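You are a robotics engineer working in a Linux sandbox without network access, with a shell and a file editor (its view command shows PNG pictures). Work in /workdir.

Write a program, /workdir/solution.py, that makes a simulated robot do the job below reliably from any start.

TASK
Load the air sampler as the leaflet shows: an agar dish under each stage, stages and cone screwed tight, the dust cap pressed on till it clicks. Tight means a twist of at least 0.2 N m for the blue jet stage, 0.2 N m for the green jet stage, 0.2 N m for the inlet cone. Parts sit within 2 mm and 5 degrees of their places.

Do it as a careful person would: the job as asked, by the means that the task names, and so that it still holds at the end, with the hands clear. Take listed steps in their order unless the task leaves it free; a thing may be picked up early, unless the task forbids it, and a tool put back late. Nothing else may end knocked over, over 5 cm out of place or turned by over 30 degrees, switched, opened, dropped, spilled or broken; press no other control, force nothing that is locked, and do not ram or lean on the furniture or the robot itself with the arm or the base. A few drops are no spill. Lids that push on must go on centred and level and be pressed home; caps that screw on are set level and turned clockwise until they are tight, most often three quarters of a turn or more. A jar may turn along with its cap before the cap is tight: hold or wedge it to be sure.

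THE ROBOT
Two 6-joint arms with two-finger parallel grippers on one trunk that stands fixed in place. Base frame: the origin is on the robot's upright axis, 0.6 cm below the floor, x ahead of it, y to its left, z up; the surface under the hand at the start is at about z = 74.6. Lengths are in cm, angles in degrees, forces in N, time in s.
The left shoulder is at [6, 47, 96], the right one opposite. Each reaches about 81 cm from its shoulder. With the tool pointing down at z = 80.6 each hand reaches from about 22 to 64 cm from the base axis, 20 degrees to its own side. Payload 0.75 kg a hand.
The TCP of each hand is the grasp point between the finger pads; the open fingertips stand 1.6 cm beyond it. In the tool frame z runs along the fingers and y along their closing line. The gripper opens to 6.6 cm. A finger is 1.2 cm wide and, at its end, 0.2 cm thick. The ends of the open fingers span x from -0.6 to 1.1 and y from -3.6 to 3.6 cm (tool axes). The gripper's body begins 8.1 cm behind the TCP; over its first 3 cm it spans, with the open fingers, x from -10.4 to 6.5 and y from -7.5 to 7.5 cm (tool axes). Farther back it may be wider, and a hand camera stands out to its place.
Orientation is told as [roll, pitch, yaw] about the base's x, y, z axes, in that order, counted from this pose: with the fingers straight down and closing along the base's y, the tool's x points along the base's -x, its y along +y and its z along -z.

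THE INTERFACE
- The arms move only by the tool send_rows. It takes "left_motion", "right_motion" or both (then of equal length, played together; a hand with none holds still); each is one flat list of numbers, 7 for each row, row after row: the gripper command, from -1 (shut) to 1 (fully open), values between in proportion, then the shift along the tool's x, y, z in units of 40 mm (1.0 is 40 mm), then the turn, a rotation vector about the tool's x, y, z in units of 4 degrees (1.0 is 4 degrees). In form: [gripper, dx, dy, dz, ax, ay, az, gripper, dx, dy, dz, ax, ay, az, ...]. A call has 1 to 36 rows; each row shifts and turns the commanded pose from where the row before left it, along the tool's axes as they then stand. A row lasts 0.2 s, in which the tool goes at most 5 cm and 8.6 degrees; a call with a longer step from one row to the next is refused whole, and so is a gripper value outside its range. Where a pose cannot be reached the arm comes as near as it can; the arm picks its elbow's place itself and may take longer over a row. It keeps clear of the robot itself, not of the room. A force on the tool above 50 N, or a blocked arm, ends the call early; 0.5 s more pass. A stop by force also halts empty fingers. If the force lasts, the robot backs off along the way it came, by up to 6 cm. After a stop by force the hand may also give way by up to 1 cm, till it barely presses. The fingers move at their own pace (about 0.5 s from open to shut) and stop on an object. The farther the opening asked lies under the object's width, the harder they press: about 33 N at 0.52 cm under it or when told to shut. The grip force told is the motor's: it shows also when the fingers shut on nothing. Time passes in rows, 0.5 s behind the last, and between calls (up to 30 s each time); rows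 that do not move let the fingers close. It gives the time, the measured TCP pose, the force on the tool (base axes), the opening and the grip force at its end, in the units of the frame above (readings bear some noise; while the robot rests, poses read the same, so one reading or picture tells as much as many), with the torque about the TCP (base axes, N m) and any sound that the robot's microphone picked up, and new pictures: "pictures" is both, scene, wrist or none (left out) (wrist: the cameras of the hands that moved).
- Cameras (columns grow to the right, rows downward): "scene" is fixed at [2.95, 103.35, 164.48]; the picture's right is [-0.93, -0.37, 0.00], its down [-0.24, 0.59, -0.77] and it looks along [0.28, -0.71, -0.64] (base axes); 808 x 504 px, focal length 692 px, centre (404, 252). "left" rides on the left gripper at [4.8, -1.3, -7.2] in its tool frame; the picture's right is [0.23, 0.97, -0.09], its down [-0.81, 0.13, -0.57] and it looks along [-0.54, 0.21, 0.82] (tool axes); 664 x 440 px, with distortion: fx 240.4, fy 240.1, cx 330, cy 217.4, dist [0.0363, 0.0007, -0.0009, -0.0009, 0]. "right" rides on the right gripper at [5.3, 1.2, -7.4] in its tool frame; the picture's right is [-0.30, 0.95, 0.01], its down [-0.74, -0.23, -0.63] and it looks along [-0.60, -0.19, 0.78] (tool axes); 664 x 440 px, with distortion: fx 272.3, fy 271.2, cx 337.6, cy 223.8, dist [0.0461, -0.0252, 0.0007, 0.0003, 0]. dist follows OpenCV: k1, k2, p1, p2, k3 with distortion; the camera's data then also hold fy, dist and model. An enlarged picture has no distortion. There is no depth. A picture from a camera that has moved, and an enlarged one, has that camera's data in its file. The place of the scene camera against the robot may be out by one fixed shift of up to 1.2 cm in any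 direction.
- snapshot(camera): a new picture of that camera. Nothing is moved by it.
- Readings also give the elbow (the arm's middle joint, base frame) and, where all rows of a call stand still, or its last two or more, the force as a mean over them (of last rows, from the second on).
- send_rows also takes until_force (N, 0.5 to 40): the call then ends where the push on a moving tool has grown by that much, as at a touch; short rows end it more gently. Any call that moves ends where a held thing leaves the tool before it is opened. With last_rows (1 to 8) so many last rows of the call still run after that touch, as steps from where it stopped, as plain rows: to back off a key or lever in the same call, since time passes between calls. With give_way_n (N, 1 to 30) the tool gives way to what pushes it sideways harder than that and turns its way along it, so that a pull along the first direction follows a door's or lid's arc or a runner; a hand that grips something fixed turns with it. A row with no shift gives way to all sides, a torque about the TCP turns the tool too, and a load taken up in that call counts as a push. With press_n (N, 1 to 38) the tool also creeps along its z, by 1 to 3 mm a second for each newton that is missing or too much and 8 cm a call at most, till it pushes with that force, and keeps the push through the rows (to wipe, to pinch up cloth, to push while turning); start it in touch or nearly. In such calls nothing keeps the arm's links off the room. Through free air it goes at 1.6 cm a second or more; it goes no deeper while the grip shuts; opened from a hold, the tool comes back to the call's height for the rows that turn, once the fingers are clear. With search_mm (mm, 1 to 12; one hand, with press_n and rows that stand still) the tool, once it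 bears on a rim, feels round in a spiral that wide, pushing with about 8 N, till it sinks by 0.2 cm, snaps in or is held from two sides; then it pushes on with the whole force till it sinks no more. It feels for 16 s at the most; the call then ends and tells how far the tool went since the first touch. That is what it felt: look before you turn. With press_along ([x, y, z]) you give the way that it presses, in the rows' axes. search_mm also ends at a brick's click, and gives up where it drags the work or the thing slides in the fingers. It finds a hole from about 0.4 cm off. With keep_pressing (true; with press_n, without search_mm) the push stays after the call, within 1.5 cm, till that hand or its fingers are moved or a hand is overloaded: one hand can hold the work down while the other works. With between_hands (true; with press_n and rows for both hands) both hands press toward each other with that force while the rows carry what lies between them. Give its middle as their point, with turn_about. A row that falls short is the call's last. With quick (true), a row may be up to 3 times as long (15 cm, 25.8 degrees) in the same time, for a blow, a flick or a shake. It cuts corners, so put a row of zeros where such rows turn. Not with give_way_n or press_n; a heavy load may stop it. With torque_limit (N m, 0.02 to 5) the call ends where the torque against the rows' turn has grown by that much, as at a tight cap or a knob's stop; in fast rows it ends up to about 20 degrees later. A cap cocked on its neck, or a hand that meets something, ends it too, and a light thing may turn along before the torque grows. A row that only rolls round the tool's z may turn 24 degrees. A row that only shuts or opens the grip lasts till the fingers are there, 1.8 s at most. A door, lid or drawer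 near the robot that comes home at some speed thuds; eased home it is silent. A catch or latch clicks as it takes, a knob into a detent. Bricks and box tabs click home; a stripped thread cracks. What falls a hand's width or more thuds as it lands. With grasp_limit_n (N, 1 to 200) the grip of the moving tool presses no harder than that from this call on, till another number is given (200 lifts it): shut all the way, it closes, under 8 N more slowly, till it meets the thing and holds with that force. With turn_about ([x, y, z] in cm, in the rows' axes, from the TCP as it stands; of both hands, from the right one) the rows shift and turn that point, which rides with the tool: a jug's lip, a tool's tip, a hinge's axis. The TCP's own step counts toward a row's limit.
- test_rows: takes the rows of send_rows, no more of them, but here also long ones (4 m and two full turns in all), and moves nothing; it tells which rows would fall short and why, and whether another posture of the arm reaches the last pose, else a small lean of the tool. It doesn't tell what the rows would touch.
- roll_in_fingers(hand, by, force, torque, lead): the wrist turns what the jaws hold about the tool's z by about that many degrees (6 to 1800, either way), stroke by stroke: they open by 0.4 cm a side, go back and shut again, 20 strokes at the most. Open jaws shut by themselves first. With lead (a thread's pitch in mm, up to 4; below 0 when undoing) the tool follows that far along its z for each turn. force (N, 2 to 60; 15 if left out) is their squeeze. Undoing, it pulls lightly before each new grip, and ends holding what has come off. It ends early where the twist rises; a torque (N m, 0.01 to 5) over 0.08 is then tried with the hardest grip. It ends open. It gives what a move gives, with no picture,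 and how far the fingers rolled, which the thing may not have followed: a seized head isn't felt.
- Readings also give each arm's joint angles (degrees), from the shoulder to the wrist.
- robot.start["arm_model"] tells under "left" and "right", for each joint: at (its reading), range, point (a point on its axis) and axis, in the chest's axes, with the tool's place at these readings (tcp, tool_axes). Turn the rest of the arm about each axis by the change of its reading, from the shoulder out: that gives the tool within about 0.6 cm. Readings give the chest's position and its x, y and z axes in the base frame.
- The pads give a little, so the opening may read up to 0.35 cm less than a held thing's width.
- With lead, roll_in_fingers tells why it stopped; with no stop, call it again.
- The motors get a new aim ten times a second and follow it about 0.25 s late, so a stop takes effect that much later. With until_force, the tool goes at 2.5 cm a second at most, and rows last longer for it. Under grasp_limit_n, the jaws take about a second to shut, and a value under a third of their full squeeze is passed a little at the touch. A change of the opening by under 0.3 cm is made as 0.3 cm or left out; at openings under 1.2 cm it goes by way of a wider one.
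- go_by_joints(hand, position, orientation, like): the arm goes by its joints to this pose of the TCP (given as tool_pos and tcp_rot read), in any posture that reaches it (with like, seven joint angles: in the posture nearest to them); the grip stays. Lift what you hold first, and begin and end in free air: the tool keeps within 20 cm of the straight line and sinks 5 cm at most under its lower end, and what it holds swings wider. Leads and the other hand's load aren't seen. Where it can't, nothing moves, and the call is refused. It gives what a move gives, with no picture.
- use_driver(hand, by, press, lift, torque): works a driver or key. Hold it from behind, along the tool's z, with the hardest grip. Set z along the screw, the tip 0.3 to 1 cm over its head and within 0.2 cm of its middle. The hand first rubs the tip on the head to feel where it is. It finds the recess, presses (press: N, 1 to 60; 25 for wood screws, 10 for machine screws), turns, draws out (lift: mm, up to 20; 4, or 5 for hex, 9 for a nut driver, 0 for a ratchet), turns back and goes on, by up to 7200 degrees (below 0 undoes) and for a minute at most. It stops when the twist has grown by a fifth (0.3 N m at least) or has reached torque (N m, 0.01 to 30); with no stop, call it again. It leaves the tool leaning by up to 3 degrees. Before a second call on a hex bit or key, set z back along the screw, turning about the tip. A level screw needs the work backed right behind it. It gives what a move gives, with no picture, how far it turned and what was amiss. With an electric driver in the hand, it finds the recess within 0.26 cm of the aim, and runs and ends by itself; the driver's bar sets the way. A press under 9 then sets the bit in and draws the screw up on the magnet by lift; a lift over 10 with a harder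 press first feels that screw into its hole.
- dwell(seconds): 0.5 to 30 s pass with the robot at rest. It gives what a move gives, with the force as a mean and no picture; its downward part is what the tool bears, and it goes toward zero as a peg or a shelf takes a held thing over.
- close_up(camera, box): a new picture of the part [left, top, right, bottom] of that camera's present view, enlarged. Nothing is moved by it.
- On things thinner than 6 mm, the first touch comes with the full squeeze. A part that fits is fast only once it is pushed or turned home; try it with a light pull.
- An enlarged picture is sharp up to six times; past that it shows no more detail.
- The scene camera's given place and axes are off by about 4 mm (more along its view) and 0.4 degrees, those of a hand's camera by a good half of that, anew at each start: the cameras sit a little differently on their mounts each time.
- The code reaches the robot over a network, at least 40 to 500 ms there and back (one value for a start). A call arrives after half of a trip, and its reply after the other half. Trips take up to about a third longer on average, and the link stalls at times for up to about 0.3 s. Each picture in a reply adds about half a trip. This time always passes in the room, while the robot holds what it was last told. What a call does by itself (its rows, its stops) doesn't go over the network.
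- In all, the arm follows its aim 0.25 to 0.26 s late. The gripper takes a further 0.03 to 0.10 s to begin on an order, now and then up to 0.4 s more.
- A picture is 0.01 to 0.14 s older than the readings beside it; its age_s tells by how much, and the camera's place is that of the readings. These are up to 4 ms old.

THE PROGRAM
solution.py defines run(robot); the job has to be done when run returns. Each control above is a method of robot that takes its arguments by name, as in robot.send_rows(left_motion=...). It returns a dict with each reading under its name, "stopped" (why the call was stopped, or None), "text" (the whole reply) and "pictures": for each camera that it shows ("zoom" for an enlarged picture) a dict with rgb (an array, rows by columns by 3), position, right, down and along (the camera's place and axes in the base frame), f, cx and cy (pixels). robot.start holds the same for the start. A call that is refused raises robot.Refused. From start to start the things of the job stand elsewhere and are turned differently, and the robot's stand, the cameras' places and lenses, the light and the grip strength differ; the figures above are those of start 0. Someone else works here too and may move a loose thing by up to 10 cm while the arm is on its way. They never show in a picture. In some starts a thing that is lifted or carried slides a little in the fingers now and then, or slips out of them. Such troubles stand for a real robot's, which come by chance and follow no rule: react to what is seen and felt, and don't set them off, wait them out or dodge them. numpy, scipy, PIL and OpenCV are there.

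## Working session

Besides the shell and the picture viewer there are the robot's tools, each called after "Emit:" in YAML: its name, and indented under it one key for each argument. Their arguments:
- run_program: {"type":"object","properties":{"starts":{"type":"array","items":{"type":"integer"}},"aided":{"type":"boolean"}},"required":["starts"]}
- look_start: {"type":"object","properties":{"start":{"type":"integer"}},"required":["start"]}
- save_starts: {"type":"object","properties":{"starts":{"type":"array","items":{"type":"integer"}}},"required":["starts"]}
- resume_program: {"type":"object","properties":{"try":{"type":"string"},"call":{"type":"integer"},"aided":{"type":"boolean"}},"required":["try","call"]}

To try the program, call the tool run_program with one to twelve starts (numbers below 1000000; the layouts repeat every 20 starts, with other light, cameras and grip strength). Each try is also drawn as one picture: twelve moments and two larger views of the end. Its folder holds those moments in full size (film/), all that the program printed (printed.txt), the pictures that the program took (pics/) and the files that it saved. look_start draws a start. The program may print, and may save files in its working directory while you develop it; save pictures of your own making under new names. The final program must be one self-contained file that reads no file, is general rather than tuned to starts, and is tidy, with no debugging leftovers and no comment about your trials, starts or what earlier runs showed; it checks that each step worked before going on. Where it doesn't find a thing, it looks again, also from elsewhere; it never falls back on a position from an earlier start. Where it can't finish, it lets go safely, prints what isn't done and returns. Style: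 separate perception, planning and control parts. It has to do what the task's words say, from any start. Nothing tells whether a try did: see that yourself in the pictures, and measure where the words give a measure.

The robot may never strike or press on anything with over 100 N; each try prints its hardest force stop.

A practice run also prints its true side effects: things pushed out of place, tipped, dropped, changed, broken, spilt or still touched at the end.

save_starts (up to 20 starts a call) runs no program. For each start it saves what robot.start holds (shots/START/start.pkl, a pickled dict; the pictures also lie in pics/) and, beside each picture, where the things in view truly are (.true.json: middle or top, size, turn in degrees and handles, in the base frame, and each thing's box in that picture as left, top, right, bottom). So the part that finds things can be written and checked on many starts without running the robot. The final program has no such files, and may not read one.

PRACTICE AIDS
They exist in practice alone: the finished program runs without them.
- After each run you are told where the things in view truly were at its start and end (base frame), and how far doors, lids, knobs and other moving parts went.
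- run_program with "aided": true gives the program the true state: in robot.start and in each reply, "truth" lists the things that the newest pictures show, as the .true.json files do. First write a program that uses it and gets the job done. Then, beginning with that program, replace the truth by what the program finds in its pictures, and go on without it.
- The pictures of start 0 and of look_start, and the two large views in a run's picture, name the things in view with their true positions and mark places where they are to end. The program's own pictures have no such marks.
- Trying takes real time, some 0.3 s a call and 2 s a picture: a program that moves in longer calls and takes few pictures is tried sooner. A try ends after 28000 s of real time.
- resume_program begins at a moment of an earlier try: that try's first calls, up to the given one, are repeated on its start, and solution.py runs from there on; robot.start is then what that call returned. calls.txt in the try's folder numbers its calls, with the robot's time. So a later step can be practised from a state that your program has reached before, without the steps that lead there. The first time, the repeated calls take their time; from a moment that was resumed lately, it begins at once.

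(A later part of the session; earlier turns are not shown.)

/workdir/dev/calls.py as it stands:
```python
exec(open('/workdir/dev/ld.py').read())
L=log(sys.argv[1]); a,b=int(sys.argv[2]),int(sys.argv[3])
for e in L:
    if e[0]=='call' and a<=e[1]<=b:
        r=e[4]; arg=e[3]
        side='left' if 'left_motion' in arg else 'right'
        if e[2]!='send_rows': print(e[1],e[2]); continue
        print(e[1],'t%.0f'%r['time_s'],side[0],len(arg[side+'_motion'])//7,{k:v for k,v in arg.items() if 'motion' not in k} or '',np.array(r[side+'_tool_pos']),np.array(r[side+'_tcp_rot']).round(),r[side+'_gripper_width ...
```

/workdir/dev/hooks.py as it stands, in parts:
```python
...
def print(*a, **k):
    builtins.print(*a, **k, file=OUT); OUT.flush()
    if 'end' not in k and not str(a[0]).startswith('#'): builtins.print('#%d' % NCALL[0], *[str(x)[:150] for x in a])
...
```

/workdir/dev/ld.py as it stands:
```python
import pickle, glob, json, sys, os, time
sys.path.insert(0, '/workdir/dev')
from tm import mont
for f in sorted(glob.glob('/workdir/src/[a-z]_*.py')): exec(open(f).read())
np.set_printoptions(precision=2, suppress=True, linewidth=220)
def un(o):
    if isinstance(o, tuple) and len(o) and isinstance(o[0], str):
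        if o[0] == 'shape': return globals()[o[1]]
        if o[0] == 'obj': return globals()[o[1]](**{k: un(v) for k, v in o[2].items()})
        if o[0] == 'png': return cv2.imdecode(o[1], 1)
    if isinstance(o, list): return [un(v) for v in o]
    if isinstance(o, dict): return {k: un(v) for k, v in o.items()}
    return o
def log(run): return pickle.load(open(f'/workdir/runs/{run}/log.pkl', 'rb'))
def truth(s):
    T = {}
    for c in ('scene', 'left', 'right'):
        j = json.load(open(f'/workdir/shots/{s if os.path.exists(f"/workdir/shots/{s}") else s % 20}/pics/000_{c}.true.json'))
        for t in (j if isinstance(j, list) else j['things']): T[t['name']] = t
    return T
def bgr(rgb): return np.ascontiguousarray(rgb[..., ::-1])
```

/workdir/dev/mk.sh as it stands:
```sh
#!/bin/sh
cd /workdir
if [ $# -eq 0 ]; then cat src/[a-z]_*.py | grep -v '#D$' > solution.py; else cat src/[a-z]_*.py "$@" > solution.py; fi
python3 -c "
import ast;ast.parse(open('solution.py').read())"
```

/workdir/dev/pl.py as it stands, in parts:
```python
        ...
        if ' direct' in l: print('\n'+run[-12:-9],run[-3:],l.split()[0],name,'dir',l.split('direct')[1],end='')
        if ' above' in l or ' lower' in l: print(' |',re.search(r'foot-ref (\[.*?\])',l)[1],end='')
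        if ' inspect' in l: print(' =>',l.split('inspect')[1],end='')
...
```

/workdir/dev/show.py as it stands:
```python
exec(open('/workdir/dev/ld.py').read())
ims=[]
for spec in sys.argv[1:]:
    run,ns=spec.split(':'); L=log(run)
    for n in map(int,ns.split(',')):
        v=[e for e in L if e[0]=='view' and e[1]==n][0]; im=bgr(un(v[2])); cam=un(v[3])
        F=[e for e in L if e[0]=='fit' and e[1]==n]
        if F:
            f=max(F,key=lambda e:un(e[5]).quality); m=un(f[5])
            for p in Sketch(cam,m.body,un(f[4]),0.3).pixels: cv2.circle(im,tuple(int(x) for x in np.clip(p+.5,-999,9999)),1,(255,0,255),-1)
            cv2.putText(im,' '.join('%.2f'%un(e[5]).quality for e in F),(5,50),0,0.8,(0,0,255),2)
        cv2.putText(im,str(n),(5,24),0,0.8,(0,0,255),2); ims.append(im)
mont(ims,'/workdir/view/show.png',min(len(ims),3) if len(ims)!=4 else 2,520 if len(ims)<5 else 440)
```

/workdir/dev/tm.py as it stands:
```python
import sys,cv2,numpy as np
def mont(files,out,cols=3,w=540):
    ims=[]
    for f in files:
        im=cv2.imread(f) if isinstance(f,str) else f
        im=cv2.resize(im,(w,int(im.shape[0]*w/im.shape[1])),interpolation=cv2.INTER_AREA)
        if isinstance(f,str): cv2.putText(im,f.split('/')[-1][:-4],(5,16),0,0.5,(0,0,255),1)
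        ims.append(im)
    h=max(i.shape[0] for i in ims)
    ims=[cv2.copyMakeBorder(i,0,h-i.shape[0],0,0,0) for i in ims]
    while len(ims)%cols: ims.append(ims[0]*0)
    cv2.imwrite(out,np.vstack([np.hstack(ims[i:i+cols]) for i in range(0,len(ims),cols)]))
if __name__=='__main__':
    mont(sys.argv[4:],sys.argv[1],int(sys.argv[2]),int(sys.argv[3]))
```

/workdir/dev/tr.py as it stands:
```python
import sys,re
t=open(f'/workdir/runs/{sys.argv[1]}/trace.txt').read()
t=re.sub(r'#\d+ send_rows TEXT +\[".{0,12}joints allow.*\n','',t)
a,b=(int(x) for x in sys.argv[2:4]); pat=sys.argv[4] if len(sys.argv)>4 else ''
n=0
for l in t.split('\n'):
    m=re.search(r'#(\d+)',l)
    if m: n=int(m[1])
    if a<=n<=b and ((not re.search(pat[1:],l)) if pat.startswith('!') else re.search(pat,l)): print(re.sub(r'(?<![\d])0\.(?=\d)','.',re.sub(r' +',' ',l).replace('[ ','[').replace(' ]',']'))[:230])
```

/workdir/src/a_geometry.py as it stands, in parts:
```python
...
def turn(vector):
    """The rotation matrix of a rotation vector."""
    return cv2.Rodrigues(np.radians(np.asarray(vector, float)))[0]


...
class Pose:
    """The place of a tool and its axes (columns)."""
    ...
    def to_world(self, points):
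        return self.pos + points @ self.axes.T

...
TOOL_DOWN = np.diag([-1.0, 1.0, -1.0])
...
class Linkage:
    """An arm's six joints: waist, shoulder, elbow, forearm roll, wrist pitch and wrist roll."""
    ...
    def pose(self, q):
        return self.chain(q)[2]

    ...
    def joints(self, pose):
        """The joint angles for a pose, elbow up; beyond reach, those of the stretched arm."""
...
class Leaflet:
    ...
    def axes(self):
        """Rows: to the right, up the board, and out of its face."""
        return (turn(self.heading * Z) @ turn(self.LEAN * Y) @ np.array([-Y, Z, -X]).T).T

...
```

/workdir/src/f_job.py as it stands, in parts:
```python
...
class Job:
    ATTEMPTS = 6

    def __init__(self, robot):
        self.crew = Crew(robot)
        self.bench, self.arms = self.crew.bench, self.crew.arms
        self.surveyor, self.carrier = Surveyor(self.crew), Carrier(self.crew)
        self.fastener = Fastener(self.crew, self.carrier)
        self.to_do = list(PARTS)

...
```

```bash
cd /workdir && for r in "023_start111 320 366" "023_start110 65 108" "020_start105 298 355"; do set -- $r; echo $1; python3 dev/tr.py $1 $2 $3 'above|lower|direct|CAUGHT|inspect|TRUTH' | sed -E 's/ T \[.*w/ w/; s/foot-ref//' | cut -c1-110; done; python3 dev/tr.py 023_start107 170 280 'stroke|twists|turned|TRUTH|inspect' | cut -c1-130; python3 dev/calls.py 023_start107 230 237 | cut -c1-120
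```

```text
023_start111
#326 above  [-.01 0. .34] tilt [-.05 .05] F [-3. -3. -1.] w 4.84 9.0
#328 lower  [.11 .13 .25] tilt [-.26 -.28] F [0. 2. 4.] w 4.84 8.8
#330 lower  [.1 .23 -0.] tilt [-.49 -.65] F [5. 5. 6.] w 4.84 8.7
#334 inspect [.07 .23 .16] [-.92 -3.17]
#335 TRUTH [([55.0, -6.2, 85.0], [84.1, 85.8], 27.0, 4)]
#345 direct [-.03 .01 -.02]
#349 above  [.03 .01 .38] tilt [-.01 -.08] F [-5. -4. -2.] w 4.84 8.4
#351 lower  [.01 .04 -.23] tilt [.08 0.] F [-6. -5. 3.] w 4.84 8.1
#353 lower  [.07 .06 -.22] tilt [-0. -.17] F [16. 15. -1.] w 4.84 8.2
#357 inspect [.06 .06 0.] [.34 .07]
#358 TRUTH [([55.0, -6.4, 84.8], [84.2, 85.5], 27.0, 0)]
023_start110
#65 direct [-.01 .03 -.03]
#71 above  [-.02 -.03 .3] tilt [.05 .01] F [0. -1. -6.] w 5.25 9.1
#73 lower  [-.07 .07 -.1] tilt [.21 -.28] F [-14. 14. 1.] w 5.25 9.4
#75 lower  [.19 -.32 .27] tilt [-.47 .64] F [-4. 4. 2.] w 5.25 9.1
#79 inspect [.21 -.3 .2] [-2.34 3.25]
#80 TRUTH [([51.4, -1.5, 83.3], [82.3, 84.2], 149.0, 4)]
#94 direct [.03 .01 -.03]
#97 above  [-.02 .05 .23] tilt [-.09 -.05] F [20. -21. -2.] w 5.25 9.2
#99 lower  [.08 .07 -.06] tilt [-.36 .07] F [-10. 10. 2.] w 5.25 9.2
#101 lower  [.07 0. -.22] tilt [-.23 .08] F [-10. 11. 1.] w 5.25 8.4
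#105 inspect [.05 .02 0.] [-.08 -.21]
#106 TRUTH [([51.2, -1.2, 83.1], [82.4, 83.8], 149.0, 0)]
020_start105
#298 direct [-.02 0. -.05]
#304 above  [.04 .01 .25] tilt [.1 .16] F [3. -3. -7.] w 5.62 16.4
#306 lower  [-.03 -.04 .03] tilt [.16 .5] F [-1. -0. 5.] w 5.62 16.7
#308 lower  [.12 .11 -.27] tilt [3.19 -2.61] F [-2. 3. 7.] w 5.62 15.7
CAUGHT
#312 direct [.03 .12 .06]
#317 above  [-.09 .05 .28] tilt [.11 .18] F [-0. -1. -4.] w 5.62 15.9
#319 lower  [-.04 .05 .01] tilt [.02 .44] F [2. -1. 4.] w 5.62 15.2
#321 lower  [.1 -.13 -.04] tilt [.57 -.58] F [1. 0. 11.] w 5.62 15.6
CAUGHT
#325 direct [.05 .03 0.]
#331 above  [-.15 .08 .27] tilt [.12 .2] F [-7. 7. 1.] w 5.62 15.7
#333 lower  [-.08 -.02 -0.] tilt [-.28 .63] F [3. -2. 5.] w 5.62 16.0
#335 lower  [.06 -.09 -.05] tilt [-.78 -.11] F [-5. 4. 9.] w 5.62 15.7
CAUGHT
#339 direct [.03 .03 .01]
#342 above  [.01 .09 .29] tilt [.1 .16] F [-6. 3. -4.] w 5.59 15.8
#344 lower  [-.01 .07 -.06] tilt [.2 .2] F [-2. 2. 4.] w 5.59 15.8
#346 lower  [.12 .15 -.55] tilt [-.44 .75] F [-6. 7. 11.] w 5.59 15.4
#350 inspect [-.08 -.07 .28] [-.42 1.08]
#351 TRUTH [([44.4, 14.2, 85.1], [83.3, 86.8], -57.0, 0)]
#180 inspect [.09 0. -.02] [-.07 -.06]
#181 TRUTH [([50.6, 10.5, 81.7], [81.1, 82.4], 40.0, 0)]
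#214 inspect [-.01 0. .17] [.43 -.01]
#215 TRUTH [([50.6, 10.5, 82.6], [80.8, 84.3], 156.0, 0)]
#215 stroke left 0 200
#225 turned [-.03 -.03 .19]
#226 TRUTH [([50.6, 10.5, 82.6], [80.8, 84.3], 157.0, 0)]
#241 inspect [-.01 -.01 .1] [.4 0.]
#242 TRUTH [([50.6, 10.5, 82.5], [80.8, 84.3], 22.0, 0)]
#242 stroke left 0 200
#252 turned [-.06 -.02 .13]
#253 TRUTH [([50.6, 10.5, 82.5], [80.8, 84.3], 22.0, 0)]
# twists [7 6 3 8 6 3 9 2 2 11 10 5 7 6 4 9 5 5 4 6 8 5 6 6 5 6 5 12 8 7 7 4 8 11 2 3 8 7 9 6] dz -.06 5.47 32.4
230 t509 l 4  [50.78 10.17 85.84] [ -2.   0. -43.] 5.43 14.4 [ 14. -12.  -2.] [0.39 0.16 0.03]  
231 t511 l 4  [50.84 10.06 85.85] [ -2.  -0. -48.] 5.43 14.0 [ 22. -18.   1.] [0.1  0.31 0.01]  
232 t512 l 4  [50.81 10.02 85.85] [ -2.  -1. -53.] 5.43 14.4 [10. -9. -2.] [-0.16 -0.14  0.08]  
233 t514 l 4  [50.75  9.99 85.85] [ -1.  -1. -58.] 5.43 14.2 [ 22. -18.  -0.] [0.17 0.22 0.05]  
234 t516 l 4  [50.71  9.96 85.85] [ -1.  -1. -63.] 5.43 14.3 [ 23. -18.  -0.] [0.15 0.28 0.05]  
235 t517 l 4  [50.66  9.96 85.87] [ -1.  -1. -68.] 5.43 14.1 [ 24. -19.   0.] [0.23 0.22 0.03]  
236 t519 l 4  [50.61  9.95 85.86] [ -1.  -1. -73.] 5.43 14.3 [ 22. -19.  -1.] [0.25 0.21 0.09]  
237 t521 l 4  [50.52 10.06 85.87] [ -1.  -1. -78.] 3.0 0.0 [12. -9.  3.] [ 0.19  0.25 -0.01] stopped in row 4 (left hand
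```

```bash
cd /workdir && sed -i 's/    ATTEMPTS = 6/    ATTEMPTS = 8/' src/f_job.py && sh dev/mk.sh dev/hooks.py
```

```text
(no output)
```

Emit:
run_program:
  starts: [200,201,202,203,213,214,215,216,217,218,219,205]
  aided: true

```text
start 200: the program ran to its end; ended at 1218 s after 727 calls; force stops 0; side effects: none; picture: runs/024_start200/film.png
truly, at the start (base frame, cm): yellow agar dish middle [45.1, -4.4, 75.2], turned -152.0 degrees; red agar dish middle [47.0, 45.0, 75.2], turned -59.0 degrees; brown agar dish middle [55.8, 25.9, 75.2], turned -14.0 degrees; blue jet stage middle [36.3, 7.2, 76.3], turned 36.0 degrees; green jet stage middle [38.9, -11.7, 76.3], turned 171.0 degrees; inlet cone middle [54.6, 5.2, 77.2], turned -38.0 degrees; orange dust cap middle [38.2, 36.3, 75.3], turned -20.0 degrees
truly, at the end (base frame, cm): blue jet stage middle [46.3, 20.4, 82.6], turned -7.0 degrees; green jet stage middle [46.3, 20.4, 85.2], turned 102.0 degrees; inlet cone middle [46.3, 20.4, 88.7], turned -131.0 degrees; orange dust cap middle [46.3, 20.4, 90.9], turned 78.0 degrees; crusted electrode middle [43.9, -76.6, 75.3], turned -84.0 degrees
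#480 CAUGHT
#489 CAUGHT
#506 CAUGHT
#678 CAUGHT
#727 The sampler is loaded.

start 201: the program ran to its end; ended at 834 s after 321 calls; force stops 0; side effects: none; picture: runs/024_start201/film.png
truly, at the start (base frame, cm): red agar dish middle [58.3, 27.9, 74.8], turned -137.0 degrees; yellow agar dish middle [46.1, -13.1, 74.8], turned 108.0 degrees; brown agar dish middle [35.7, 6.9, 74.8], turned -141.0 degrees; blue jet stage middle [36.4, -14.0, 76.0], turned -86.0 degrees; green jet stage middle [42.3, -27.6, 76.0], turned -106.0 degrees; inlet cone middle [56.9, -11.6, 77.0], turned 122.0 degrees; orange dust cap middle [37.8, 26.0, 74.9], turned -114.0 degrees
truly, at the end (base frame, cm): red agar dish middle [49.4, 2.7, 82.4], turned -143.0 degrees; yellow agar dish middle [46.1, -13.1, 74.8], turned 108.0 degrees; brown agar dish middle [35.7, 6.9, 74.8], turned -141.0 degrees; blue jet stage middle [50.6, 1.6, 83.6], turned -80.0 degrees; green jet stage middle [42.3, -27.6, 76.0], turned -106.0 degrees; inlet cone middle [56.9, -11.6, 77.0], turned 122.0 degrees; orange dust cap middle [37.8, 26.0, 74.9], turned -114.0 degrees
#84 blue jet stage: stopped in row 16 (left hand): the held thing left the tool; the commanded pose is now the measured one
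#90 blue jet stage: it is not on the sampler
#318 Stopped: not found: blue jet stage.
#321 Not done: blue jet stage, yellow agar dish, green jet stage, brown agar dish, inlet cone, dust cap.

start 202: the program ran to its end; ended at 1486 s after 855 calls; force stops 0; side effects: none; picture: runs/024_start202/film.png
truly, at the start (base frame, cm): yellow agar dish middle [53.9, 23.2, 74.3], turned 62.0 degrees; red agar dish middle [33.3, -3.2, 74.3], turned 171.0 degrees; brown agar dish middle [34.1, -15.3, 74.3], turned 80.0 degrees; blue jet stage middle [73.1, -24.6, 75.5], turned 177.0 degrees; green jet stage middle [52.9, -26.3, 75.5], turned -23.0 degrees; inlet cone middle [58.9, -16.4, 76.4], turned -62.0 degrees; orange dust cap middle [46.4, 15.0, 74.5], turned -171.0 degrees
truly, at the end (base frame, cm): blue jet stage middle [48.8, -1.1, 82.2], turned 50.0 degrees; green jet stage middle [48.8, -1.1, 84.9], turned 135.0 degrees; inlet cone middle [48.8, -1.1, 88.6], turned 146.0 degrees; orange dust cap middle [48.8, -1.1, 90.9], turned -110.0 degrees
#805 CAUGHT
#855 The sampler is loaded.

start 203: the program ran to its end; ended at 1284 s after 728 calls; force stops 0; side effects: none; picture: runs/024_start203/film.png
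truly, at the start (base frame, cm): brown agar dish middle [40.5, 14.9, 74.4], turned 84.0 degrees; yellow agar dish middle [48.5, 33.5, 74.4], turned -33.0 degrees; red agar dish middle [61.9, -14.9, 74.4], turned 29.0 degrees; blue jet stage middle [61.4, 5.2, 75.6], turned 69.0 degrees; green jet stage middle [42.6, -28.1, 75.6], turned -114.0 degrees; inlet cone middle [54.8, -24.8, 76.6], turned 58.0 degrees; orange dust cap middle [32.6, 0.1, 74.6], turned 121.0 degrees
truly, at the end (base frame, cm): yellow agar dish middle [47.4, -2.1, 84.9], turned -153.0 degrees; red agar dish middle [47.3, -2.1, 87.8], turned 66.0 degrees; blue jet stage middle [47.3, -2.1, 82.7], turned -125.0 degrees; green jet stage middle [47.3, -2.1, 85.6], turned -152.0 degrees; inlet cone middle [47.3, -2.1, 89.5], turned -27.0 degrees; orange dust cap middle [47.3, -2.1, 92.0], turned 169.0 degrees
#71 brown agar dish: the part is not under the hand
#689 CAUGHT
#728 The sampler is loaded.

start 213: the program ran to its end; ended at 1571 s after 887 calls; force stops 1, the hardest at 50 N; side effects: none; picture: runs/024_start213/film.png
truly, at the start (base frame, cm): brown agar dish middle [58.8, 1.8, 75.0], turned -70.0 degrees; yellow agar dish middle [36.2, -41.1, 75.0], turned 41.0 degrees; red agar dish middle [37.7, 3.2, 75.0], turned 113.0 degrees; blue jet stage middle [49.8, -26.0, 76.0], turned -80.0 degrees; green jet stage middle [61.1, -25.3, 76.0], turned 127.0 degrees; inlet cone middle [38.3, -21.3, 76.9], turned -153.0 degrees; orange dust cap middle [53.7, 23.5, 75.1], turned -153.0 degrees
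truly, at the end (base frame, cm): brown agar dish middle [50.5, -7.3, 81.6], turned -49.0 degrees; yellow agar dish middle [50.5, -7.2, 84.2], turned 179.0 degrees; blue jet stage middle [50.5, -7.3, 82.2], turned 152.0 degrees; green jet stage middle [50.5, -7.3, 84.8], turned -47.0 degrees; inlet cone middle [50.5, -7.3, 88.2], turned 82.0 degrees; orange dust cap middle [50.5, -7.3, 90.4], turned 97.0 degrees
#101 brown agar dish: stopped in row 7 (left hand): the force on the tool passed its limit at 50 N (the readings are from after the stop); the commanded po
#750 CAUGHT
#761 CAUGHT
#772 CAUGHT
#785 CAUGHT
#787 dust cap: it does not go on
#824 dust cap: it had to be moved first
#887 The sampler is loaded.

start 214: the program ran to its end; ended at 379 s after 180 calls; force stops 0; side effects: none; picture: runs/024_start214/film.png
truly, at the start (base frame, cm): red agar dish middle [45.3, 24.3, 74.5], turned 96.0 degrees; yellow agar dish middle [66.5, -32.9, 74.5], turned -4.0 degrees; brown agar dish middle [47.6, 17.4, 74.5], turned -98.0 degrees; blue jet stage middle [43.2, -7.3, 75.6], turned 79.0 degrees; green jet stage middle [31.6, -22.0, 75.6], turned 161.0 degrees; inlet cone middle [64.8, -1.7, 76.6], turned -143.0 degrees; orange dust cap middle [60.5, 23.7, 74.7], turned -102.0 degrees
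truly, at the end (base frame, cm): red agar dish middle [29.5, 7.1, 74.5], turned 57.0 degrees; yellow agar dish middle [66.5, -32.9, 74.5], turned -4.0 degrees; brown agar dish middle [30.6, -8.4, 74.5], turned 172.0 degrees; blue jet stage middle [43.2, -7.3, 75.6], turned 79.0 degrees; green jet stage middle [31.6, -22.0, 75.6], turned 161.0 degrees; inlet cone middle [68.5, 0.8, 76.6], turned -145.0 degrees; orange dust cap middle [60.5, 23.7, 74.7], turned -102.0 degrees
#134 inlet cone: the fingers missed the part
#140 inlet cone: there is no room to take it
#147 inlet cone: there is no room to take it
#153 inlet cone: there is no room to take it
#159 inlet cone: there is no room to take it
#165 inlet cone: there is no room to take it
#171 inlet cone: there is no room to take it
#177 inlet cone: there is no room to take it
#177 Stopped: trouble with the inlet cone.
#180 Not done: red agar dish, blue jet stage, yellow agar dish, green jet stage, brown agar dish, inlet cone, dust cap.

start 215: the program ran to its end; ended at 1311 s after 704 calls; force stops 0; side effects: none; picture: runs/024_start215/film.png
truly, at the start (base frame, cm): red agar dish middle [48.4, 9.5, 75.5], turned -174.0 degrees; yellow agar dish middle [50.1, 24.9, 75.5], turned 167.0 degrees; brown agar dish middle [52.2, -17.7, 75.5], turned 92.0 degrees; blue jet stage middle [62.1, 4.5, 76.6], turned -85.0 degrees; green jet stage middle [33.5, -31.2, 76.6], turned -126.0 degrees; inlet cone middle [34.3, -4.8, 77.7], turned 14.0 degrees; orange dust cap middle [60.5, -18.3, 75.6], turned 51.0 degrees
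truly, at the end (base frame, cm): yellow agar dish middle [45.7, -7.0, 85.9], turned 62.0 degrees; blue jet stage middle [45.7, -7.0, 83.7], turned 115.0 degrees; green jet stage middle [45.7, -7.0, 86.6], turned -25.0 degrees; inlet cone middle [45.7, -7.0, 90.5], turned -85.0 degrees; orange dust cap middle [45.7, -7.0, 93.0], turned 53.0 degrees
#100 blue jet stage: the part is not under the hand
#134 CAUGHT
#669 CAUGHT
#704 The sampler is loaded.

start 216: the program ran to its end; ended at 1286 s after 782 calls; force stops 0; side effects: none; picture: runs/024_start216/film.png
truly, at the start (base frame, cm): red agar dish middle [33.5, 20.8, 74.7], turned 22.0 degrees; yellow agar dish middle [56.4, 24.7, 74.7], turned 120.0 degrees; brown agar dish middle [67.7, 32.7, 74.7], turned -95.0 degrees; blue jet stage middle [61.4, -24.1, 75.9], turned -151.0 degrees; green jet stage middle [52.6, -11.2, 75.9], turned 8.0 degrees; inlet cone middle [39.0, -1.3, 76.8], turned 12.0 degrees; orange dust cap middle [54.4, 14.4, 74.9], turned 171.0 degrees; crusted electrode middle [50.4, -92.3, 74.9], turned -82.0 degrees
truly, at the end (base frame, cm): blue jet stage middle [48.4, 4.7, 82.7], turned 99.0 degrees; green jet stage middle [48.4, 4.7, 85.4], turned 164.0 degrees; inlet cone middle [48.4, 4.7, 89.2], turned 155.0 degrees; orange dust cap middle [48.4, 4.7, 91.6], turned -130.0 degrees
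#566 CAUGHT
#782 The sampler is loaded.

start 217: the program ran to its end; ended at 1531 s after 863 calls; force stops 0; side effects: none; picture: runs/024_start217/film.png
truly, at the start (base frame, cm): brown agar dish middle [43.8, -37.3, 74.1], turned -85.0 degrees; yellow agar dish middle [53.8, 21.8, 74.1], turned -29.0 degrees; red agar dish middle [56.7, -9.7, 74.1], turned -36.0 degrees; blue jet stage middle [52.2, -37.6, 75.1], turned 29.0 degrees; green jet stage middle [60.0, -20.4, 75.1], turned -50.0 degrees; inlet cone middle [44.2, -29.9, 76.0], turned -90.0 degrees; orange dust cap middle [59.0, 29.5, 74.2], turned -25.0 degrees
truly, at the end (base frame, cm): blue jet stage middle [44.6, -9.5, 81.5], turned -116.0 degrees; green jet stage middle [44.6, -9.5, 84.1], turned -161.0 degrees; inlet cone middle [44.6, -9.5, 87.6], turned 93.0 degrees; orange dust cap middle [44.6, -9.5, 89.8], turned -131.0 degrees
#441 CAUGHT
#450 CAUGHT
#463 CAUGHT
#473 CAUGHT
#475 red agar dish: it does not go on
#863 The sampler is loaded.

start 218: the program ran to its end; ended at 1787 s after 947 calls; force stops 0; side effects: none; picture: runs/024_start218/film.png
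truly, at the start (base frame, cm): brown agar dish middle [47.2, 36.9, 74.4], turned -141.0 degrees; yellow agar dish middle [27.1, -17.9, 74.4], turned -83.0 degrees; red agar dish middle [53.6, 19.2, 74.4], turned -20.0 degrees; blue jet stage middle [38.4, -19.9, 75.5], turned -94.0 degrees; green jet stage middle [51.1, -28.8, 75.5], turned 176.0 degrees; inlet cone middle [56.1, -12.5, 76.5], turned -128.0 degrees; orange dust cap middle [60.4, 10.1, 74.5], turned -151.0 degrees
truly, at the end (base frame, cm): blue jet stage middle [47.8, -0.4, 82.1], turned -89.0 degrees; green jet stage middle [47.8, -0.4, 84.9], turned 171.0 degrees; inlet cone middle [47.8, -0.4, 88.6], turned -44.0 degrees; orange dust cap middle [47.8, -0.4, 90.9], turned -154.0 degrees
#899 CAUGHT
#947 The sampler is loaded.

start 219: the program ran to its end; ended at 1352 s after 725 calls; force stops 0; side effects: none; picture: runs/024_start219/film.png
truly, at the start (base frame, cm): red agar dish middle [57.8, -23.0, 74.2], turned 64.0 degrees; yellow agar dish middle [33.3, -7.2, 74.2], turned 67.0 degrees; brown agar dish middle [62.3, 15.2, 74.2], turned 132.0 degrees; blue jet stage middle [62.1, -1.3, 75.4], turned -142.0 degrees; green jet stage middle [39.2, -27.4, 75.4], turned -5.0 degrees; inlet cone middle [29.3, -22.8, 76.4], turned 96.0 degrees; orange dust cap middle [42.3, 7.3, 74.4], turned 103.0 degrees; leaflet middle [79.6, -14.9, 85.9], turned -95.0 degrees
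truly, at the end (base frame, cm): brown agar dish middle [44.8, -9.4, 87.4], turned 76.0 degrees; blue jet stage middle [44.8, -9.4, 82.4], turned -37.0 degrees; green jet stage middle [44.8, -9.4, 85.2], turned -19.0 degrees; inlet cone middle [44.8, -9.4, 89.1], turned 56.0 degrees; orange dust cap middle [44.8, -9.4, 91.5], turned 131.0 degrees
#725 The sampler is loaded.

start 205: the program ran to its end; ended at 1742 s after 945 calls; force stops 0; side effects: none; picture: runs/024_start205/film.png
truly, at the start (base frame, cm): red agar dish middle [58.4, 7.7, 74.2], turned 68.0 degrees; yellow agar dish middle [54.9, 14.7, 74.2], turned 130.0 degrees; brown agar dish middle [38.3, 25.0, 74.2], turned 2.0 degrees; blue jet stage middle [40.2, -5.5, 75.3], turned -130.0 degrees; green jet stage middle [56.5, -22.7, 75.3], turned -7.0 degrees; inlet cone middle [33.1, 14.0, 76.2], turned 138.0 degrees; orange dust cap middle [45.0, 30.8, 74.3], turned -58.0 degrees
truly, at the end (base frame, cm): blue jet stage middle [44.4, 14.2, 82.0], turned 106.0 degrees; green jet stage middle [44.4, 14.2, 84.8], turned 149.0 degrees; inlet cone middle [44.4, 14.2, 88.5], turned -73.0 degrees; orange dust cap middle [44.4, 14.2, 90.9], turned -150.0 degrees; crusted electrode middle [54.7, -82.3, 74.3], turned -77.0 degrees
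#96 CAUGHT
#244 yellow agar dish: the fingers missed the part
#289 CAUGHT
#298 CAUGHT
#491 CAUGHT
#722 inlet cone: stopped in row 4 (left hand): the held thing left the tool; the commanded pose is now the measured one
#945 The sampler is loaded.
```

```bash
cd /workdir && python3 dev/tr.py 024_start214 108 140 | cut -c1-150 | head -20; python3 dev/calls.py 024_start214 114 134 | cut -c1-110 | grep -v close_up; python3 dev/tr.py 024_start214 0 108 'sampler' | cut -c1-150; python3 dev/tr.py 024_start201 84 90 | cut -c1-110;  python3 dev/calls.py 024_start201 84 86 | cut -c1-110; python3 dev/show.py 024_start201:88,90
```

```text
#112 look: out of view
#114 RELAY inlet cone right 48 38.93 [42.16 8.42 73.79] 41.31
#116 look CONE .95 [.44 -.4 -.03] [-.8 .9] 
#121 look CONE .95 [.09 -.2 .03] [.1 .1] 
inlet cone: the fingers missed the part
#138 look Shape .88 [-.19 .55 .01] [2. -.4] 
inlet cone: there is no room to take it
115 t268 r 15  [60.08 -3.24 86.56] [ -4. -50.  42.] 3.8 0.0 [6. 4. 3.] [-0.15  0.26 -0.04]  
117 t272 r 14  [63.67 -1.35 82.1 ] [ -5. -49.  42.] 3.8 0.0 [-19. -16.   3.] [ 0.25 -0.16  0.  ]  
118 t274 r 4  [63.69 -1.38 82.14] [ -5. -49.  42.] 3.8 0.1 [ 9.  7. -2.] [-0.03  0.16 -0.07]  
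119 t275 r 5  [63.69 -1.37 82.07] [ -5. -49.  43.] 3.8 0.1 [10.  9. -3.] [-0.22  0.18  0.02]  
120 t277 r 4  [63.71 -1.53 81.99] [ -5. -49.  43.] 3.8 0.1 [-4. -2. -2.] [ 0.13 -0.25  0.02]  
122 t279 r 5  [63.57 -1.92 80.95] [ -5. -48.  43.] 3.8 0.1 [3. 3. 2.] [-0.09  0.11  0.01]  
123 t280 r 4  [63.49 -1.62 81.22] [ -5. -49.  43.] 3.8 0.0 [-18. -16.   4.] [ 0.14 -0.17  0.01]  
124 t282 r 4  [63.86 -1.69 81.58] [ -5. -49.  42.] 3.8 0.0 [5. 5. 2.] [-0.25  0.2  -0.01]  
125 t283 r 4  [63.51 -1.77 80.98] [ -6. -48.  43.] 3.8 0.0 [19. 17. -5.] [-0.31  0.27 -0.03]  
126 t284 r 4  [63.85 -1.62 81.78] [ -6. -49.  43.] 3.8 0.1 [-15. -12.   2.] [ 0.04 -0.12  0.  ]  
127 t286 r 5  [63.68 -1.75 81.33] [ -5. -49.  43.] 3.8 0.1 [4. 4. 0.] [-0.17  0.14 -0.03]  
128 t288 r 4  [63.66 -1.86 81.14] [ -5. -48.  43.] 3.8 0.1 [12. 10.  0.] [-0.09  0.23 -0.06]  
129 t290 r 7  [63.88 -1.36 81.09] [ -5. -50.  43.] 3.8 0.0 [-15. -12.  10.] [-0.22  0.54 -0.01]  
130 t291 r 5  [63.96 -1.46 81.09] [ -4. -50.  41.] 3.8 0.0 [ 0.  2. 11.] [-0.6   1.06 -0.21]  
131 t293 r 5  [63.96 -1.46 81.19] [ -4. -50.  41.] 3.8 0.1 [14. 15. 11.] [-0.83  1.39 -0.37]  
132 t295 r 5  [63.85 -1.54 81.11] [ -5. -50.  42.] 3.8 0.1 [-6. -5. 12.] [-0.35  0.89 -0.28]  
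133 t296 r 5  [63.85 -1.59 81.08] [ -4. -50.  41.] 3.8 0.2 [-3.  4. 15.] [-0.68  1.25 -0.4 ]  
134 t299 r 8 {'grasp_limit_n': 200} [63.81 -1.55 81.09] [ -4. -50.  42.] 0.0 25.8 [10.  8.  6.] [-0.63  0.96  
#60 order ['re', 'bl', 'ye', 'gr', 'br', 'in', 'du'] sampler [53.99 -7.6 79.97] 4.93 leaflet [79.37 -2.65 73.75] things 7
#84 send_rows STOP stopped in row 16 (left hand): the held thing left the tool; the commanded pose is now the 
blue jet stage: stopped in row 16 (left hand): the held thing left the tool; the commanded pose is now the mea
#88 look STAGE .41 [.04 .02 -1.22] [-3. -3.8] REJECTED
#90 look STAGE .47 [.06 -.12 -2.14] [-10. 5.3] REJECTED
blue jet stage: it is not on the sampler
84 t192 l 18  [49.13  3.35 89.92] [  1. -29. -45.] 2.45 0.2 [ 2. -2.  1.] [0.11 0.21 0.02] stopped in row 16 (
85 t194 l 4 {'grasp_limit_n': 200} [49.14  3.27 89.93] [  0. -30. -44.] 6.6 0.1 [ 0. -0. -4.] [-0.04  0.03  0.
86 t196 l 7  [49.13  3.15 92.54] [  0. -31. -44.] 6.6 0.0 [-1.  1. -7.] [-0.18 -0.22  0.01]  
```

View /workdir/view/show.png

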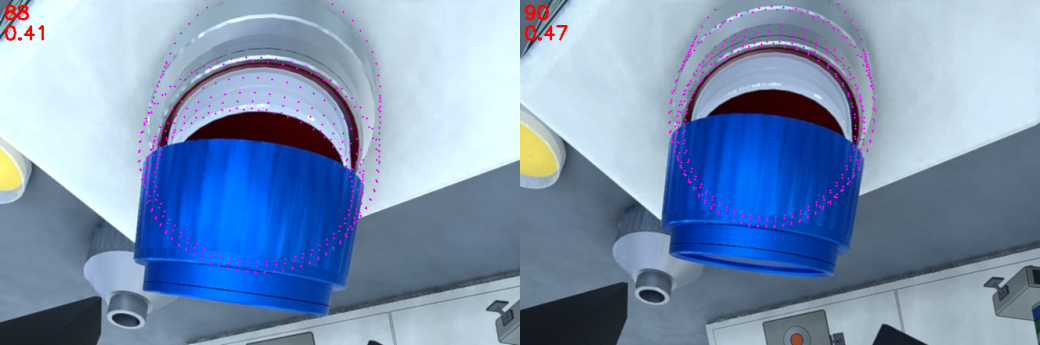

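```bash
cd /workdir && cat dev/qa.py; cat > dev/ext.py <<'EOF'
# extracts per-call joint data (aims per row, joints before/after) from run logs into a light pickle
exec(open('/workdir/dev/ld.py').read())
S=pickle.load(open('/workdir/shots/0/start.pkl','rb'))
M={s:Linkage(S['arm_model'][s],S['chest position']) for s in ('left','right')}
def rp(r,s): return Pose(np.array(r[s+'_tool_pos']),Rotation.from_euler('xyz',r[s+'_tcp_rot'],degrees=True).as_matrix()@TOOL_DOWN)
for run in sys.argv[1:]:
    L=log(run); out=[]; aim={}; prev={}
    calls=[(i,e) for i,e in enumerate(L) if e[0]=='call' and e[2]=='send_rows']
    for i,e in calls:
        s='left' if 'left_motion' in e[3] else 'right'; r=e[4]; q=M[s].joints(rp(r,s)); A=[]
        if s in aim:
            p=aim[s]
            for row in np.reshape(e[3][s+'_motion'],(-1,7)):
                p=Pose(p.to_world(row[1:4]*4),p.axes@turn(row[4:]*4)); A.append(M[s].joints(p))
            out.append(dict(n=e[1],side=s,q0=prev[s],q=q,a0=M[s].joints(aim[s]),A=np.array(A),F=np.array(r[s+'_wrist_force']),T=np.array(r[s+'_ft_torque']),w=r[s+'_gripper_width'],g=r[s+'_grasp_force'],free=i+1<len(L) and L[i+1][0]=='lag'))
            aim[s]=p
        if r['stopped']: aim[s]=rp(r,s)
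        if i+1<len(L) and L[i+1][0]=='lag': aim[s]=M[s].pose(L[i+1][4])
        prev[s]=q
    pickle.dump(out,open(f'/workdir/dev/q_{run}.pkl','wb'))
EOF
python3 dev/ext.py 024_start{200,205,213,217,214,219} 023_start{110,111,106} && cat > dev/qs.py <<'EOF'
exec(open('/workdir/dev/ld.py').read())
D=pickle.load(open(f'/workdir/dev/q_{sys.argv[1]}.pkl','rb'))
f=lambda v:' '.join('%4d'%round(100*x) for x in v[:5])
for d in D:
    if int(sys.argv[2])<=d['n']<=int(sys.argv[3]): print(d['n'],len(d['A']),'dq',f(d['q']-d['q0']),'| q-aim',f(d['q']-d['A'][-1]))
EOF
python3 dev/tr.py 024_start217 425 475 'above|lower|CAUGHT' | sed -E 's/ T \[.*w/ w/; s/foot-ref//' | cut -c1-100; python3 dev/qs.py 024_start217 430 463
```

```text
exec(open('/workdir/dev/ld.py').read())
def jac(lk,q,w):
    p=lk.chain(q); J=[]
    for d in np.eye(6)*0.01:
        r=lk.chain(q+d); J.append(np.r_[((r[1]-p[1]) if w else (r[2].pos-p[2].pos))/100/np.radians(.01), turn_vector(r[2].axes@p[2].axes.T)/.01])
    return np.array(J)
run,side=sys.argv[1:3]; a,b=int(sys.argv[3]),int(sys.argv[4])
L=log(run); s=int(run.split('start')[1]); s0=pickle.load(open(f'/workdir/shots/{s%20}/start.pkl','rb'))
lk=Linkage(s0['arm_model'][side],s0['chest position']); aim=None
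def rp(r): return Pose(np.array(r[side+'_tool_pos']),Rotation.from_euler('xyz',r[side+'_tcp_rot'],degrees=True).as_matrix()@TOOL_DOWN)
for e in L:
    if e[0]=='call':
        last=e
        if aim is not None and side+'_motion' in e[3]:
            for r in np.reshape(e[3][side + '_motion'], (-1, 7)): aim = Pose(aim.to_world(4 * r[1:4]), aim.axes @ turn(4 * r[4:]))
            r=e[4]
            if r['stopped']: aim=rp(r)
            if a<=e[1]<=b:
                q=lk.joints(rp(r)); J=jac(lk,q,1); J0=jac(lk,q,0)
                print(e[1],'q',q.round(1),'q-aim',q-lk.joints(aim),'tw',(J[:3,:3]@r[side+'_wrist_force']).round(1),'T',(J[3:,3:]@r[side+'_ft_torque']).round(2),'t0',(J0[:5,:3]@r[side+'_wrist_force']).round(1))
    if e[0]=='lag' and side+'_motion' in last[3]: aim=lk.pose(e[4])
#439 above  [-.02 -.01 .19] tilt [.1 -.06] F [-6. -7. 1.] w 4.66 8.9
#441 lower  [-.13 -.19 -.11] tilt [2.36 3.] F [3. 4. 7.] w 4.66 8.6
CAUGHT
#448 above  [-.09 -.04 .28] tilt [.14 -.19] F [7. 8. 1.] w 4.66 9.0
#450 lower  [-.27 -.09 -.1] tilt [3.03 2.12] F [-0. 1. 6.] w 4.66 8.5
CAUGHT
#461 above  [-.05 -.06 .34] tilt [.01 -.15] F [0. 1. -0.] w 4.66 8.8
#463 lower  [-.11 -.11 -.14] tilt [2.39 2.12] F [2. 3. 6.] w 4.66 8.2
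CAUGHT
#471 above  [-.17 -.1 .25] tilt [.09 .02] F [0. 0. -1.] w 4.66 9.5
#473 lower  [-.25 -.21 -.07] tilt [2.52 2.15] F [3. 2. 5.] w 4.66 9.5
CAUGHT
430 26 dq 1294 -3784 4830 -1652 -1840 | q-aim    6   36 -108  -65   59
433 6 dq   -6  151  106   15 -295 | q-aim   14    4  -94  -58   58
434 4 dq    6   21   15    2   23 | q-aim    6   -8  -33  -58   28
435 4 dq   -5   22  -40   17   38 | q-aim   14   -7  -45  -35   52
436 4 dq    7   10  -21   -3    0 | q-aim    7   -5  -39  -30   48
437 4 dq   -1    0  -19   10    9 | q-aim   19  126  -39  -26   53
438 4 dq    0   -3   -6  -19  -10 | q-aim   20  122  -33  -38   40
439 4 dq   -5   11  -19   26    7 | q-aim   15    1  -42  -19   43
440 5 dq    0   -3   74  -18  -79 | q-aim   22  -26 -139  -60   67
442 7 dq    3 -160  -99    7  199 | q-aim   24  216  -30  -45   18
443 5 dq  -31 -245  385   91 -431 | q-aim   29  214 -107  -48   87
446 7 dq   10  181  162  -32 -354 | q-aim   11  -18 -100  -60   53
447 4 dq   -5    0  -66   21   16 | q-aim   34  105  -27  -55   15
448 4 dq   -4   -2   11   36   21 | q-aim   17  103  -75  -13   30
449 5 dq    8   16   52   -1  -67 | q-aim   29  -34 -116  -47   74
451 7 dq   -1 -131 -120   -4  252 | q-aim   20  221  -34  -55   52
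452 6 dq    3 -220  321  -34 -452 | q-aim    2  213 -107   -6   73
455 7 dq    8  174  202  -44 -375 | q-aim    7   -8  -90  -33   44
456 4 dq   -3  -27  -74  -13   71 | q-aim   17  210  -46  -53   64
457 4 dq    2   17   57   13  -34 | q-aim   19  -13  -98  -48   76
458 4 dq    0  -37  -20   11   -4 | q-aim   19  185  -16  -28   54
459 4 dq   -2   45   -4  -63    9 | q-aim   17  -10  -66  -84   62
460 4 dq   -1  -16   -4  100  -10 | q-aim   16  200  -70   -3   52
461 4 dq    0    2   -5  -43    4 | q-aim    3   92  -75  -31   56
462 6 dq    4   33   54  -24 -106 | q-aim   23  -23  -88  -63   39
```

```bash
cd /workdir && cat > /tmp/a.py <<'EOF'
exec(open('/workdir/dev/ld.py').read())
f=lambda v:' '.join('%4d'%round(100*x) for x in v)
for run in ('024_start217','024_start213','024_start200'):
  D=pickle.load(open(f'/workdir/dev/q_{run}.pkl','rb'))
  for s in ('left','right'):
    E=[d for d in D if d['side']==s and d['free']]
    print(run,s,' | '.join('%d: '%E[k]['n']+f(np.median([(d['q']-d['A'][-1])[[0,2,3,4,5]] for d in E[k:k+40]],0)) for k in range(0,len(E)-10,70)))
L=log('024_start217')
for e in L:
    if e[0]=='lag' and 430<=e[1]<=439: print(e[1],f(e[5][:5]/100),'| pred',f(e[6][:5]),'| got',f((e[3]-e[4])[:5]),e[3].round())
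EOF
python3 /tmp/a.py
```

```text
024_start217 left 5:   -1  -15   57    5    9
024_start217 right 10:   -5  -16    0   31   -3 | 184:    2  -48  -38   55    2 | 459:   21  -88  -60   58   35 | 697:   62 -258  -72  136    1
024_start213 left 5:   -4    6    8  -49   13 | 763:    6   39   39  -85   -8
024_start213 right 11:  -20  -23   93   18  -82 | 259:  -16  -70  102   61 -100 | 419:  -36 -109   59  105  -52 | 605:  -36 -162   41  139   -4
024_start200 left 5:    4  -13  -50   17   30 | 254:  -10  -55   -5   40    7 | 435:  -28  -79  -14   10   43 | 559:  -41 -103   -9   17   -1
024_start200 right 35:  -51   17  104   12  -48
430    1    1    1   -1   -1 | pred    9   97 -270  -31  155 | got    4   40 -110  -64   57 [45. 26. 85. -2. 48.  1.]
433    0    1    0    1   -1 | pred   21   63 -196  -48  135 | got   12    8  -97  -57   57 [45. 28. 86. -2. 45.  1.]
434    1    1   -1    1    1 | pred    7   30 -149  -49   82 | got    5   -4  -35  -57   27 [45. 28. 86. -2. 46.  1.]
435    0    1   -1    0    1 | pred   20   10 -121  -44   68 | got   12   -3  -47  -34   51 [45. 28. 86. -2. 46.  1.]
436    1    1   -1   -1    1 | pred    6    2  -95  -37   64 | got    5   -1  -42  -30   47 [45. 28. 86. -2. 46.  0.]
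437    0    0   -1    0    1 | pred   20  133  -77  -43   60 | got   18  130  -42  -25   51 [45. 28. 86. -2. 46.  0.]
438    0    0   -1   -1    1 | pred   20  133  -65  -36   57 | got   18  126  -36  -37   39 [45. 28. 85. -2. 46.  1.]
439    0    1   -1    0    1 | pred   20    1  -55  -43   53 | got   13    5  -45  -18   41 [45. 28. 85. -2. 46.  0.]
```

```bash
cd /workdir && cat > /tmp/a.py <<'EOF'
exec(open('/workdir/dev/ld.py').read())
S=pickle.load(open('/workdir/shots/0/start.pkl','rb'))
def rp(r,s): return Pose(np.array(r[s+'_tool_pos']),Rotation.from_euler('xyz',r[s+'_tcp_rot'],degrees=True).as_matrix()@TOOL_DOWN)
f=lambda v:' '.join('%4d'%round(100*x) for x in v)
for run,s in (('024_start217','right'),('024_start200','left')):
  M=Linkage(S['arm_model'][s],S['chest position']); L=log(run)
  C=[(e[1],np.reshape(e[3][s+'_motion'],(-1,7)),rp(e[4],s),L[i+1][4] if L[i+1][0]=='lag' else None) for i,e in enumerate(L[:-1]) if e[0]=='call' and s+'_motion' in e[3]]
  del L
  for name,mid,rnd in (('plain',0,9),('mid',.5,9),('after',1,9),('r2',0,2),('r3',0,3)):
    p=M.pose(C[0][3]); out=[]
    for n,rows,r,a in C[1:]:
        for row in np.round(rows,rnd): p=Pose(p.pos+p.axes@turn(row[4:]*4*mid)@(row[1:4]*4),p.axes@turn(row[4:]*4))
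        if a is not None: out.append((p,r))
    # best rigid offset of the whole commanded track
    def res(x): return np.array([(M.joints(r)-M.joints(Pose(turn(x[3:])@(p.pos-[40,0,90])+[40,0,90]+x[:3],turn(x[3:])@p.axes)))[[0,2,3,4,5]] for p,r in out[::3]])
    x=least_squares(lambda x:res(x).ravel(),np.zeros(6),loss='soft_l1',f_scale=.3,diff_step=None).x; R=res(x)
    print(run[-3:],name,x,' | '.join(f(np.median(c,0)) for c in np.array_split(R,4)))
EOF
python3 /tmp/a.py
```

```text
217 plain [ 0.2   0.19  1.07  0.45 -1.04  0.24]  -23   58   12   -9   -3 |  -13   38    0    8    3 |    6  -29  -10   21   16 |   27  -29  -20   13   22
217 mid [10.51  0.13  0.21  0.38 -0.8   0.35]  380 1450 -215 -588  554 |   26  263  -21  -96   44 |  -26 -493    7  170  -12 |  -76 -600  -24   69  -67
217 after [18.22 -1.98 -2.04 -1.55  1.72  0.59]  736 2150 -386 -1116 1016 |    2 -198  -67 -176   42 | -111 -1455  -24  173  -63 | -229 -1431   14   52 -199
217 r2 [-0.97  0.78  1.16  1.08 -1.55  2.08]  -81   86   -2   -1   66 |  -41   83   10  -43    7 |   50  -80   13   46    5 |   39  -19   -3  -45  -80
217 r3 [ 0.1   0.08  1.01  0.4  -1.04  0.21]  -19    7   15   14    4 |  -12   31    2    6    5 |    2   -8   -9    5   11 |   22    1  -21   -1   16
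200 plain [ 0.46 -0.01  0.74 -0.35 -0.88  0.17]   32   19  -14    9   18 |    9   33    7   10   11 |   -8  -12   -1    9   25 |  -44  -17   13  -12   -7
200 mid [12.78 -1.69  0.04 -0.69 -1.36 -0.1 ]  182 1050  -55 -272  209 |    5  312    0  -66   54 | -104 -215   40   62  -68 |   12 -367   10   14  105
200 after [24.56 -3.01 -1.63 -0.44 -0.81 -0.07]  318 2217  -54 -586  339 |    4  414   -9 -100   48 | -216 -612   87   83 -211 |   84 -777   -1  -26  189
200 r2 [ 0.96  0.75 -0.   -0.11 -0.55  0.61]  111 -139    4  169   27 |   43   15   11   54   38 |  -51   82  -20  -58    6 | -101   82    5  -53  -44
200 r3 [ 0.52 -0.    0.66 -0.31 -0.93  0.18]   30   19   -9   15   12 |    5   15    9   14    4 |   -2   -6   -1   -1   30 |  -52  -20   10  -12   -7
```

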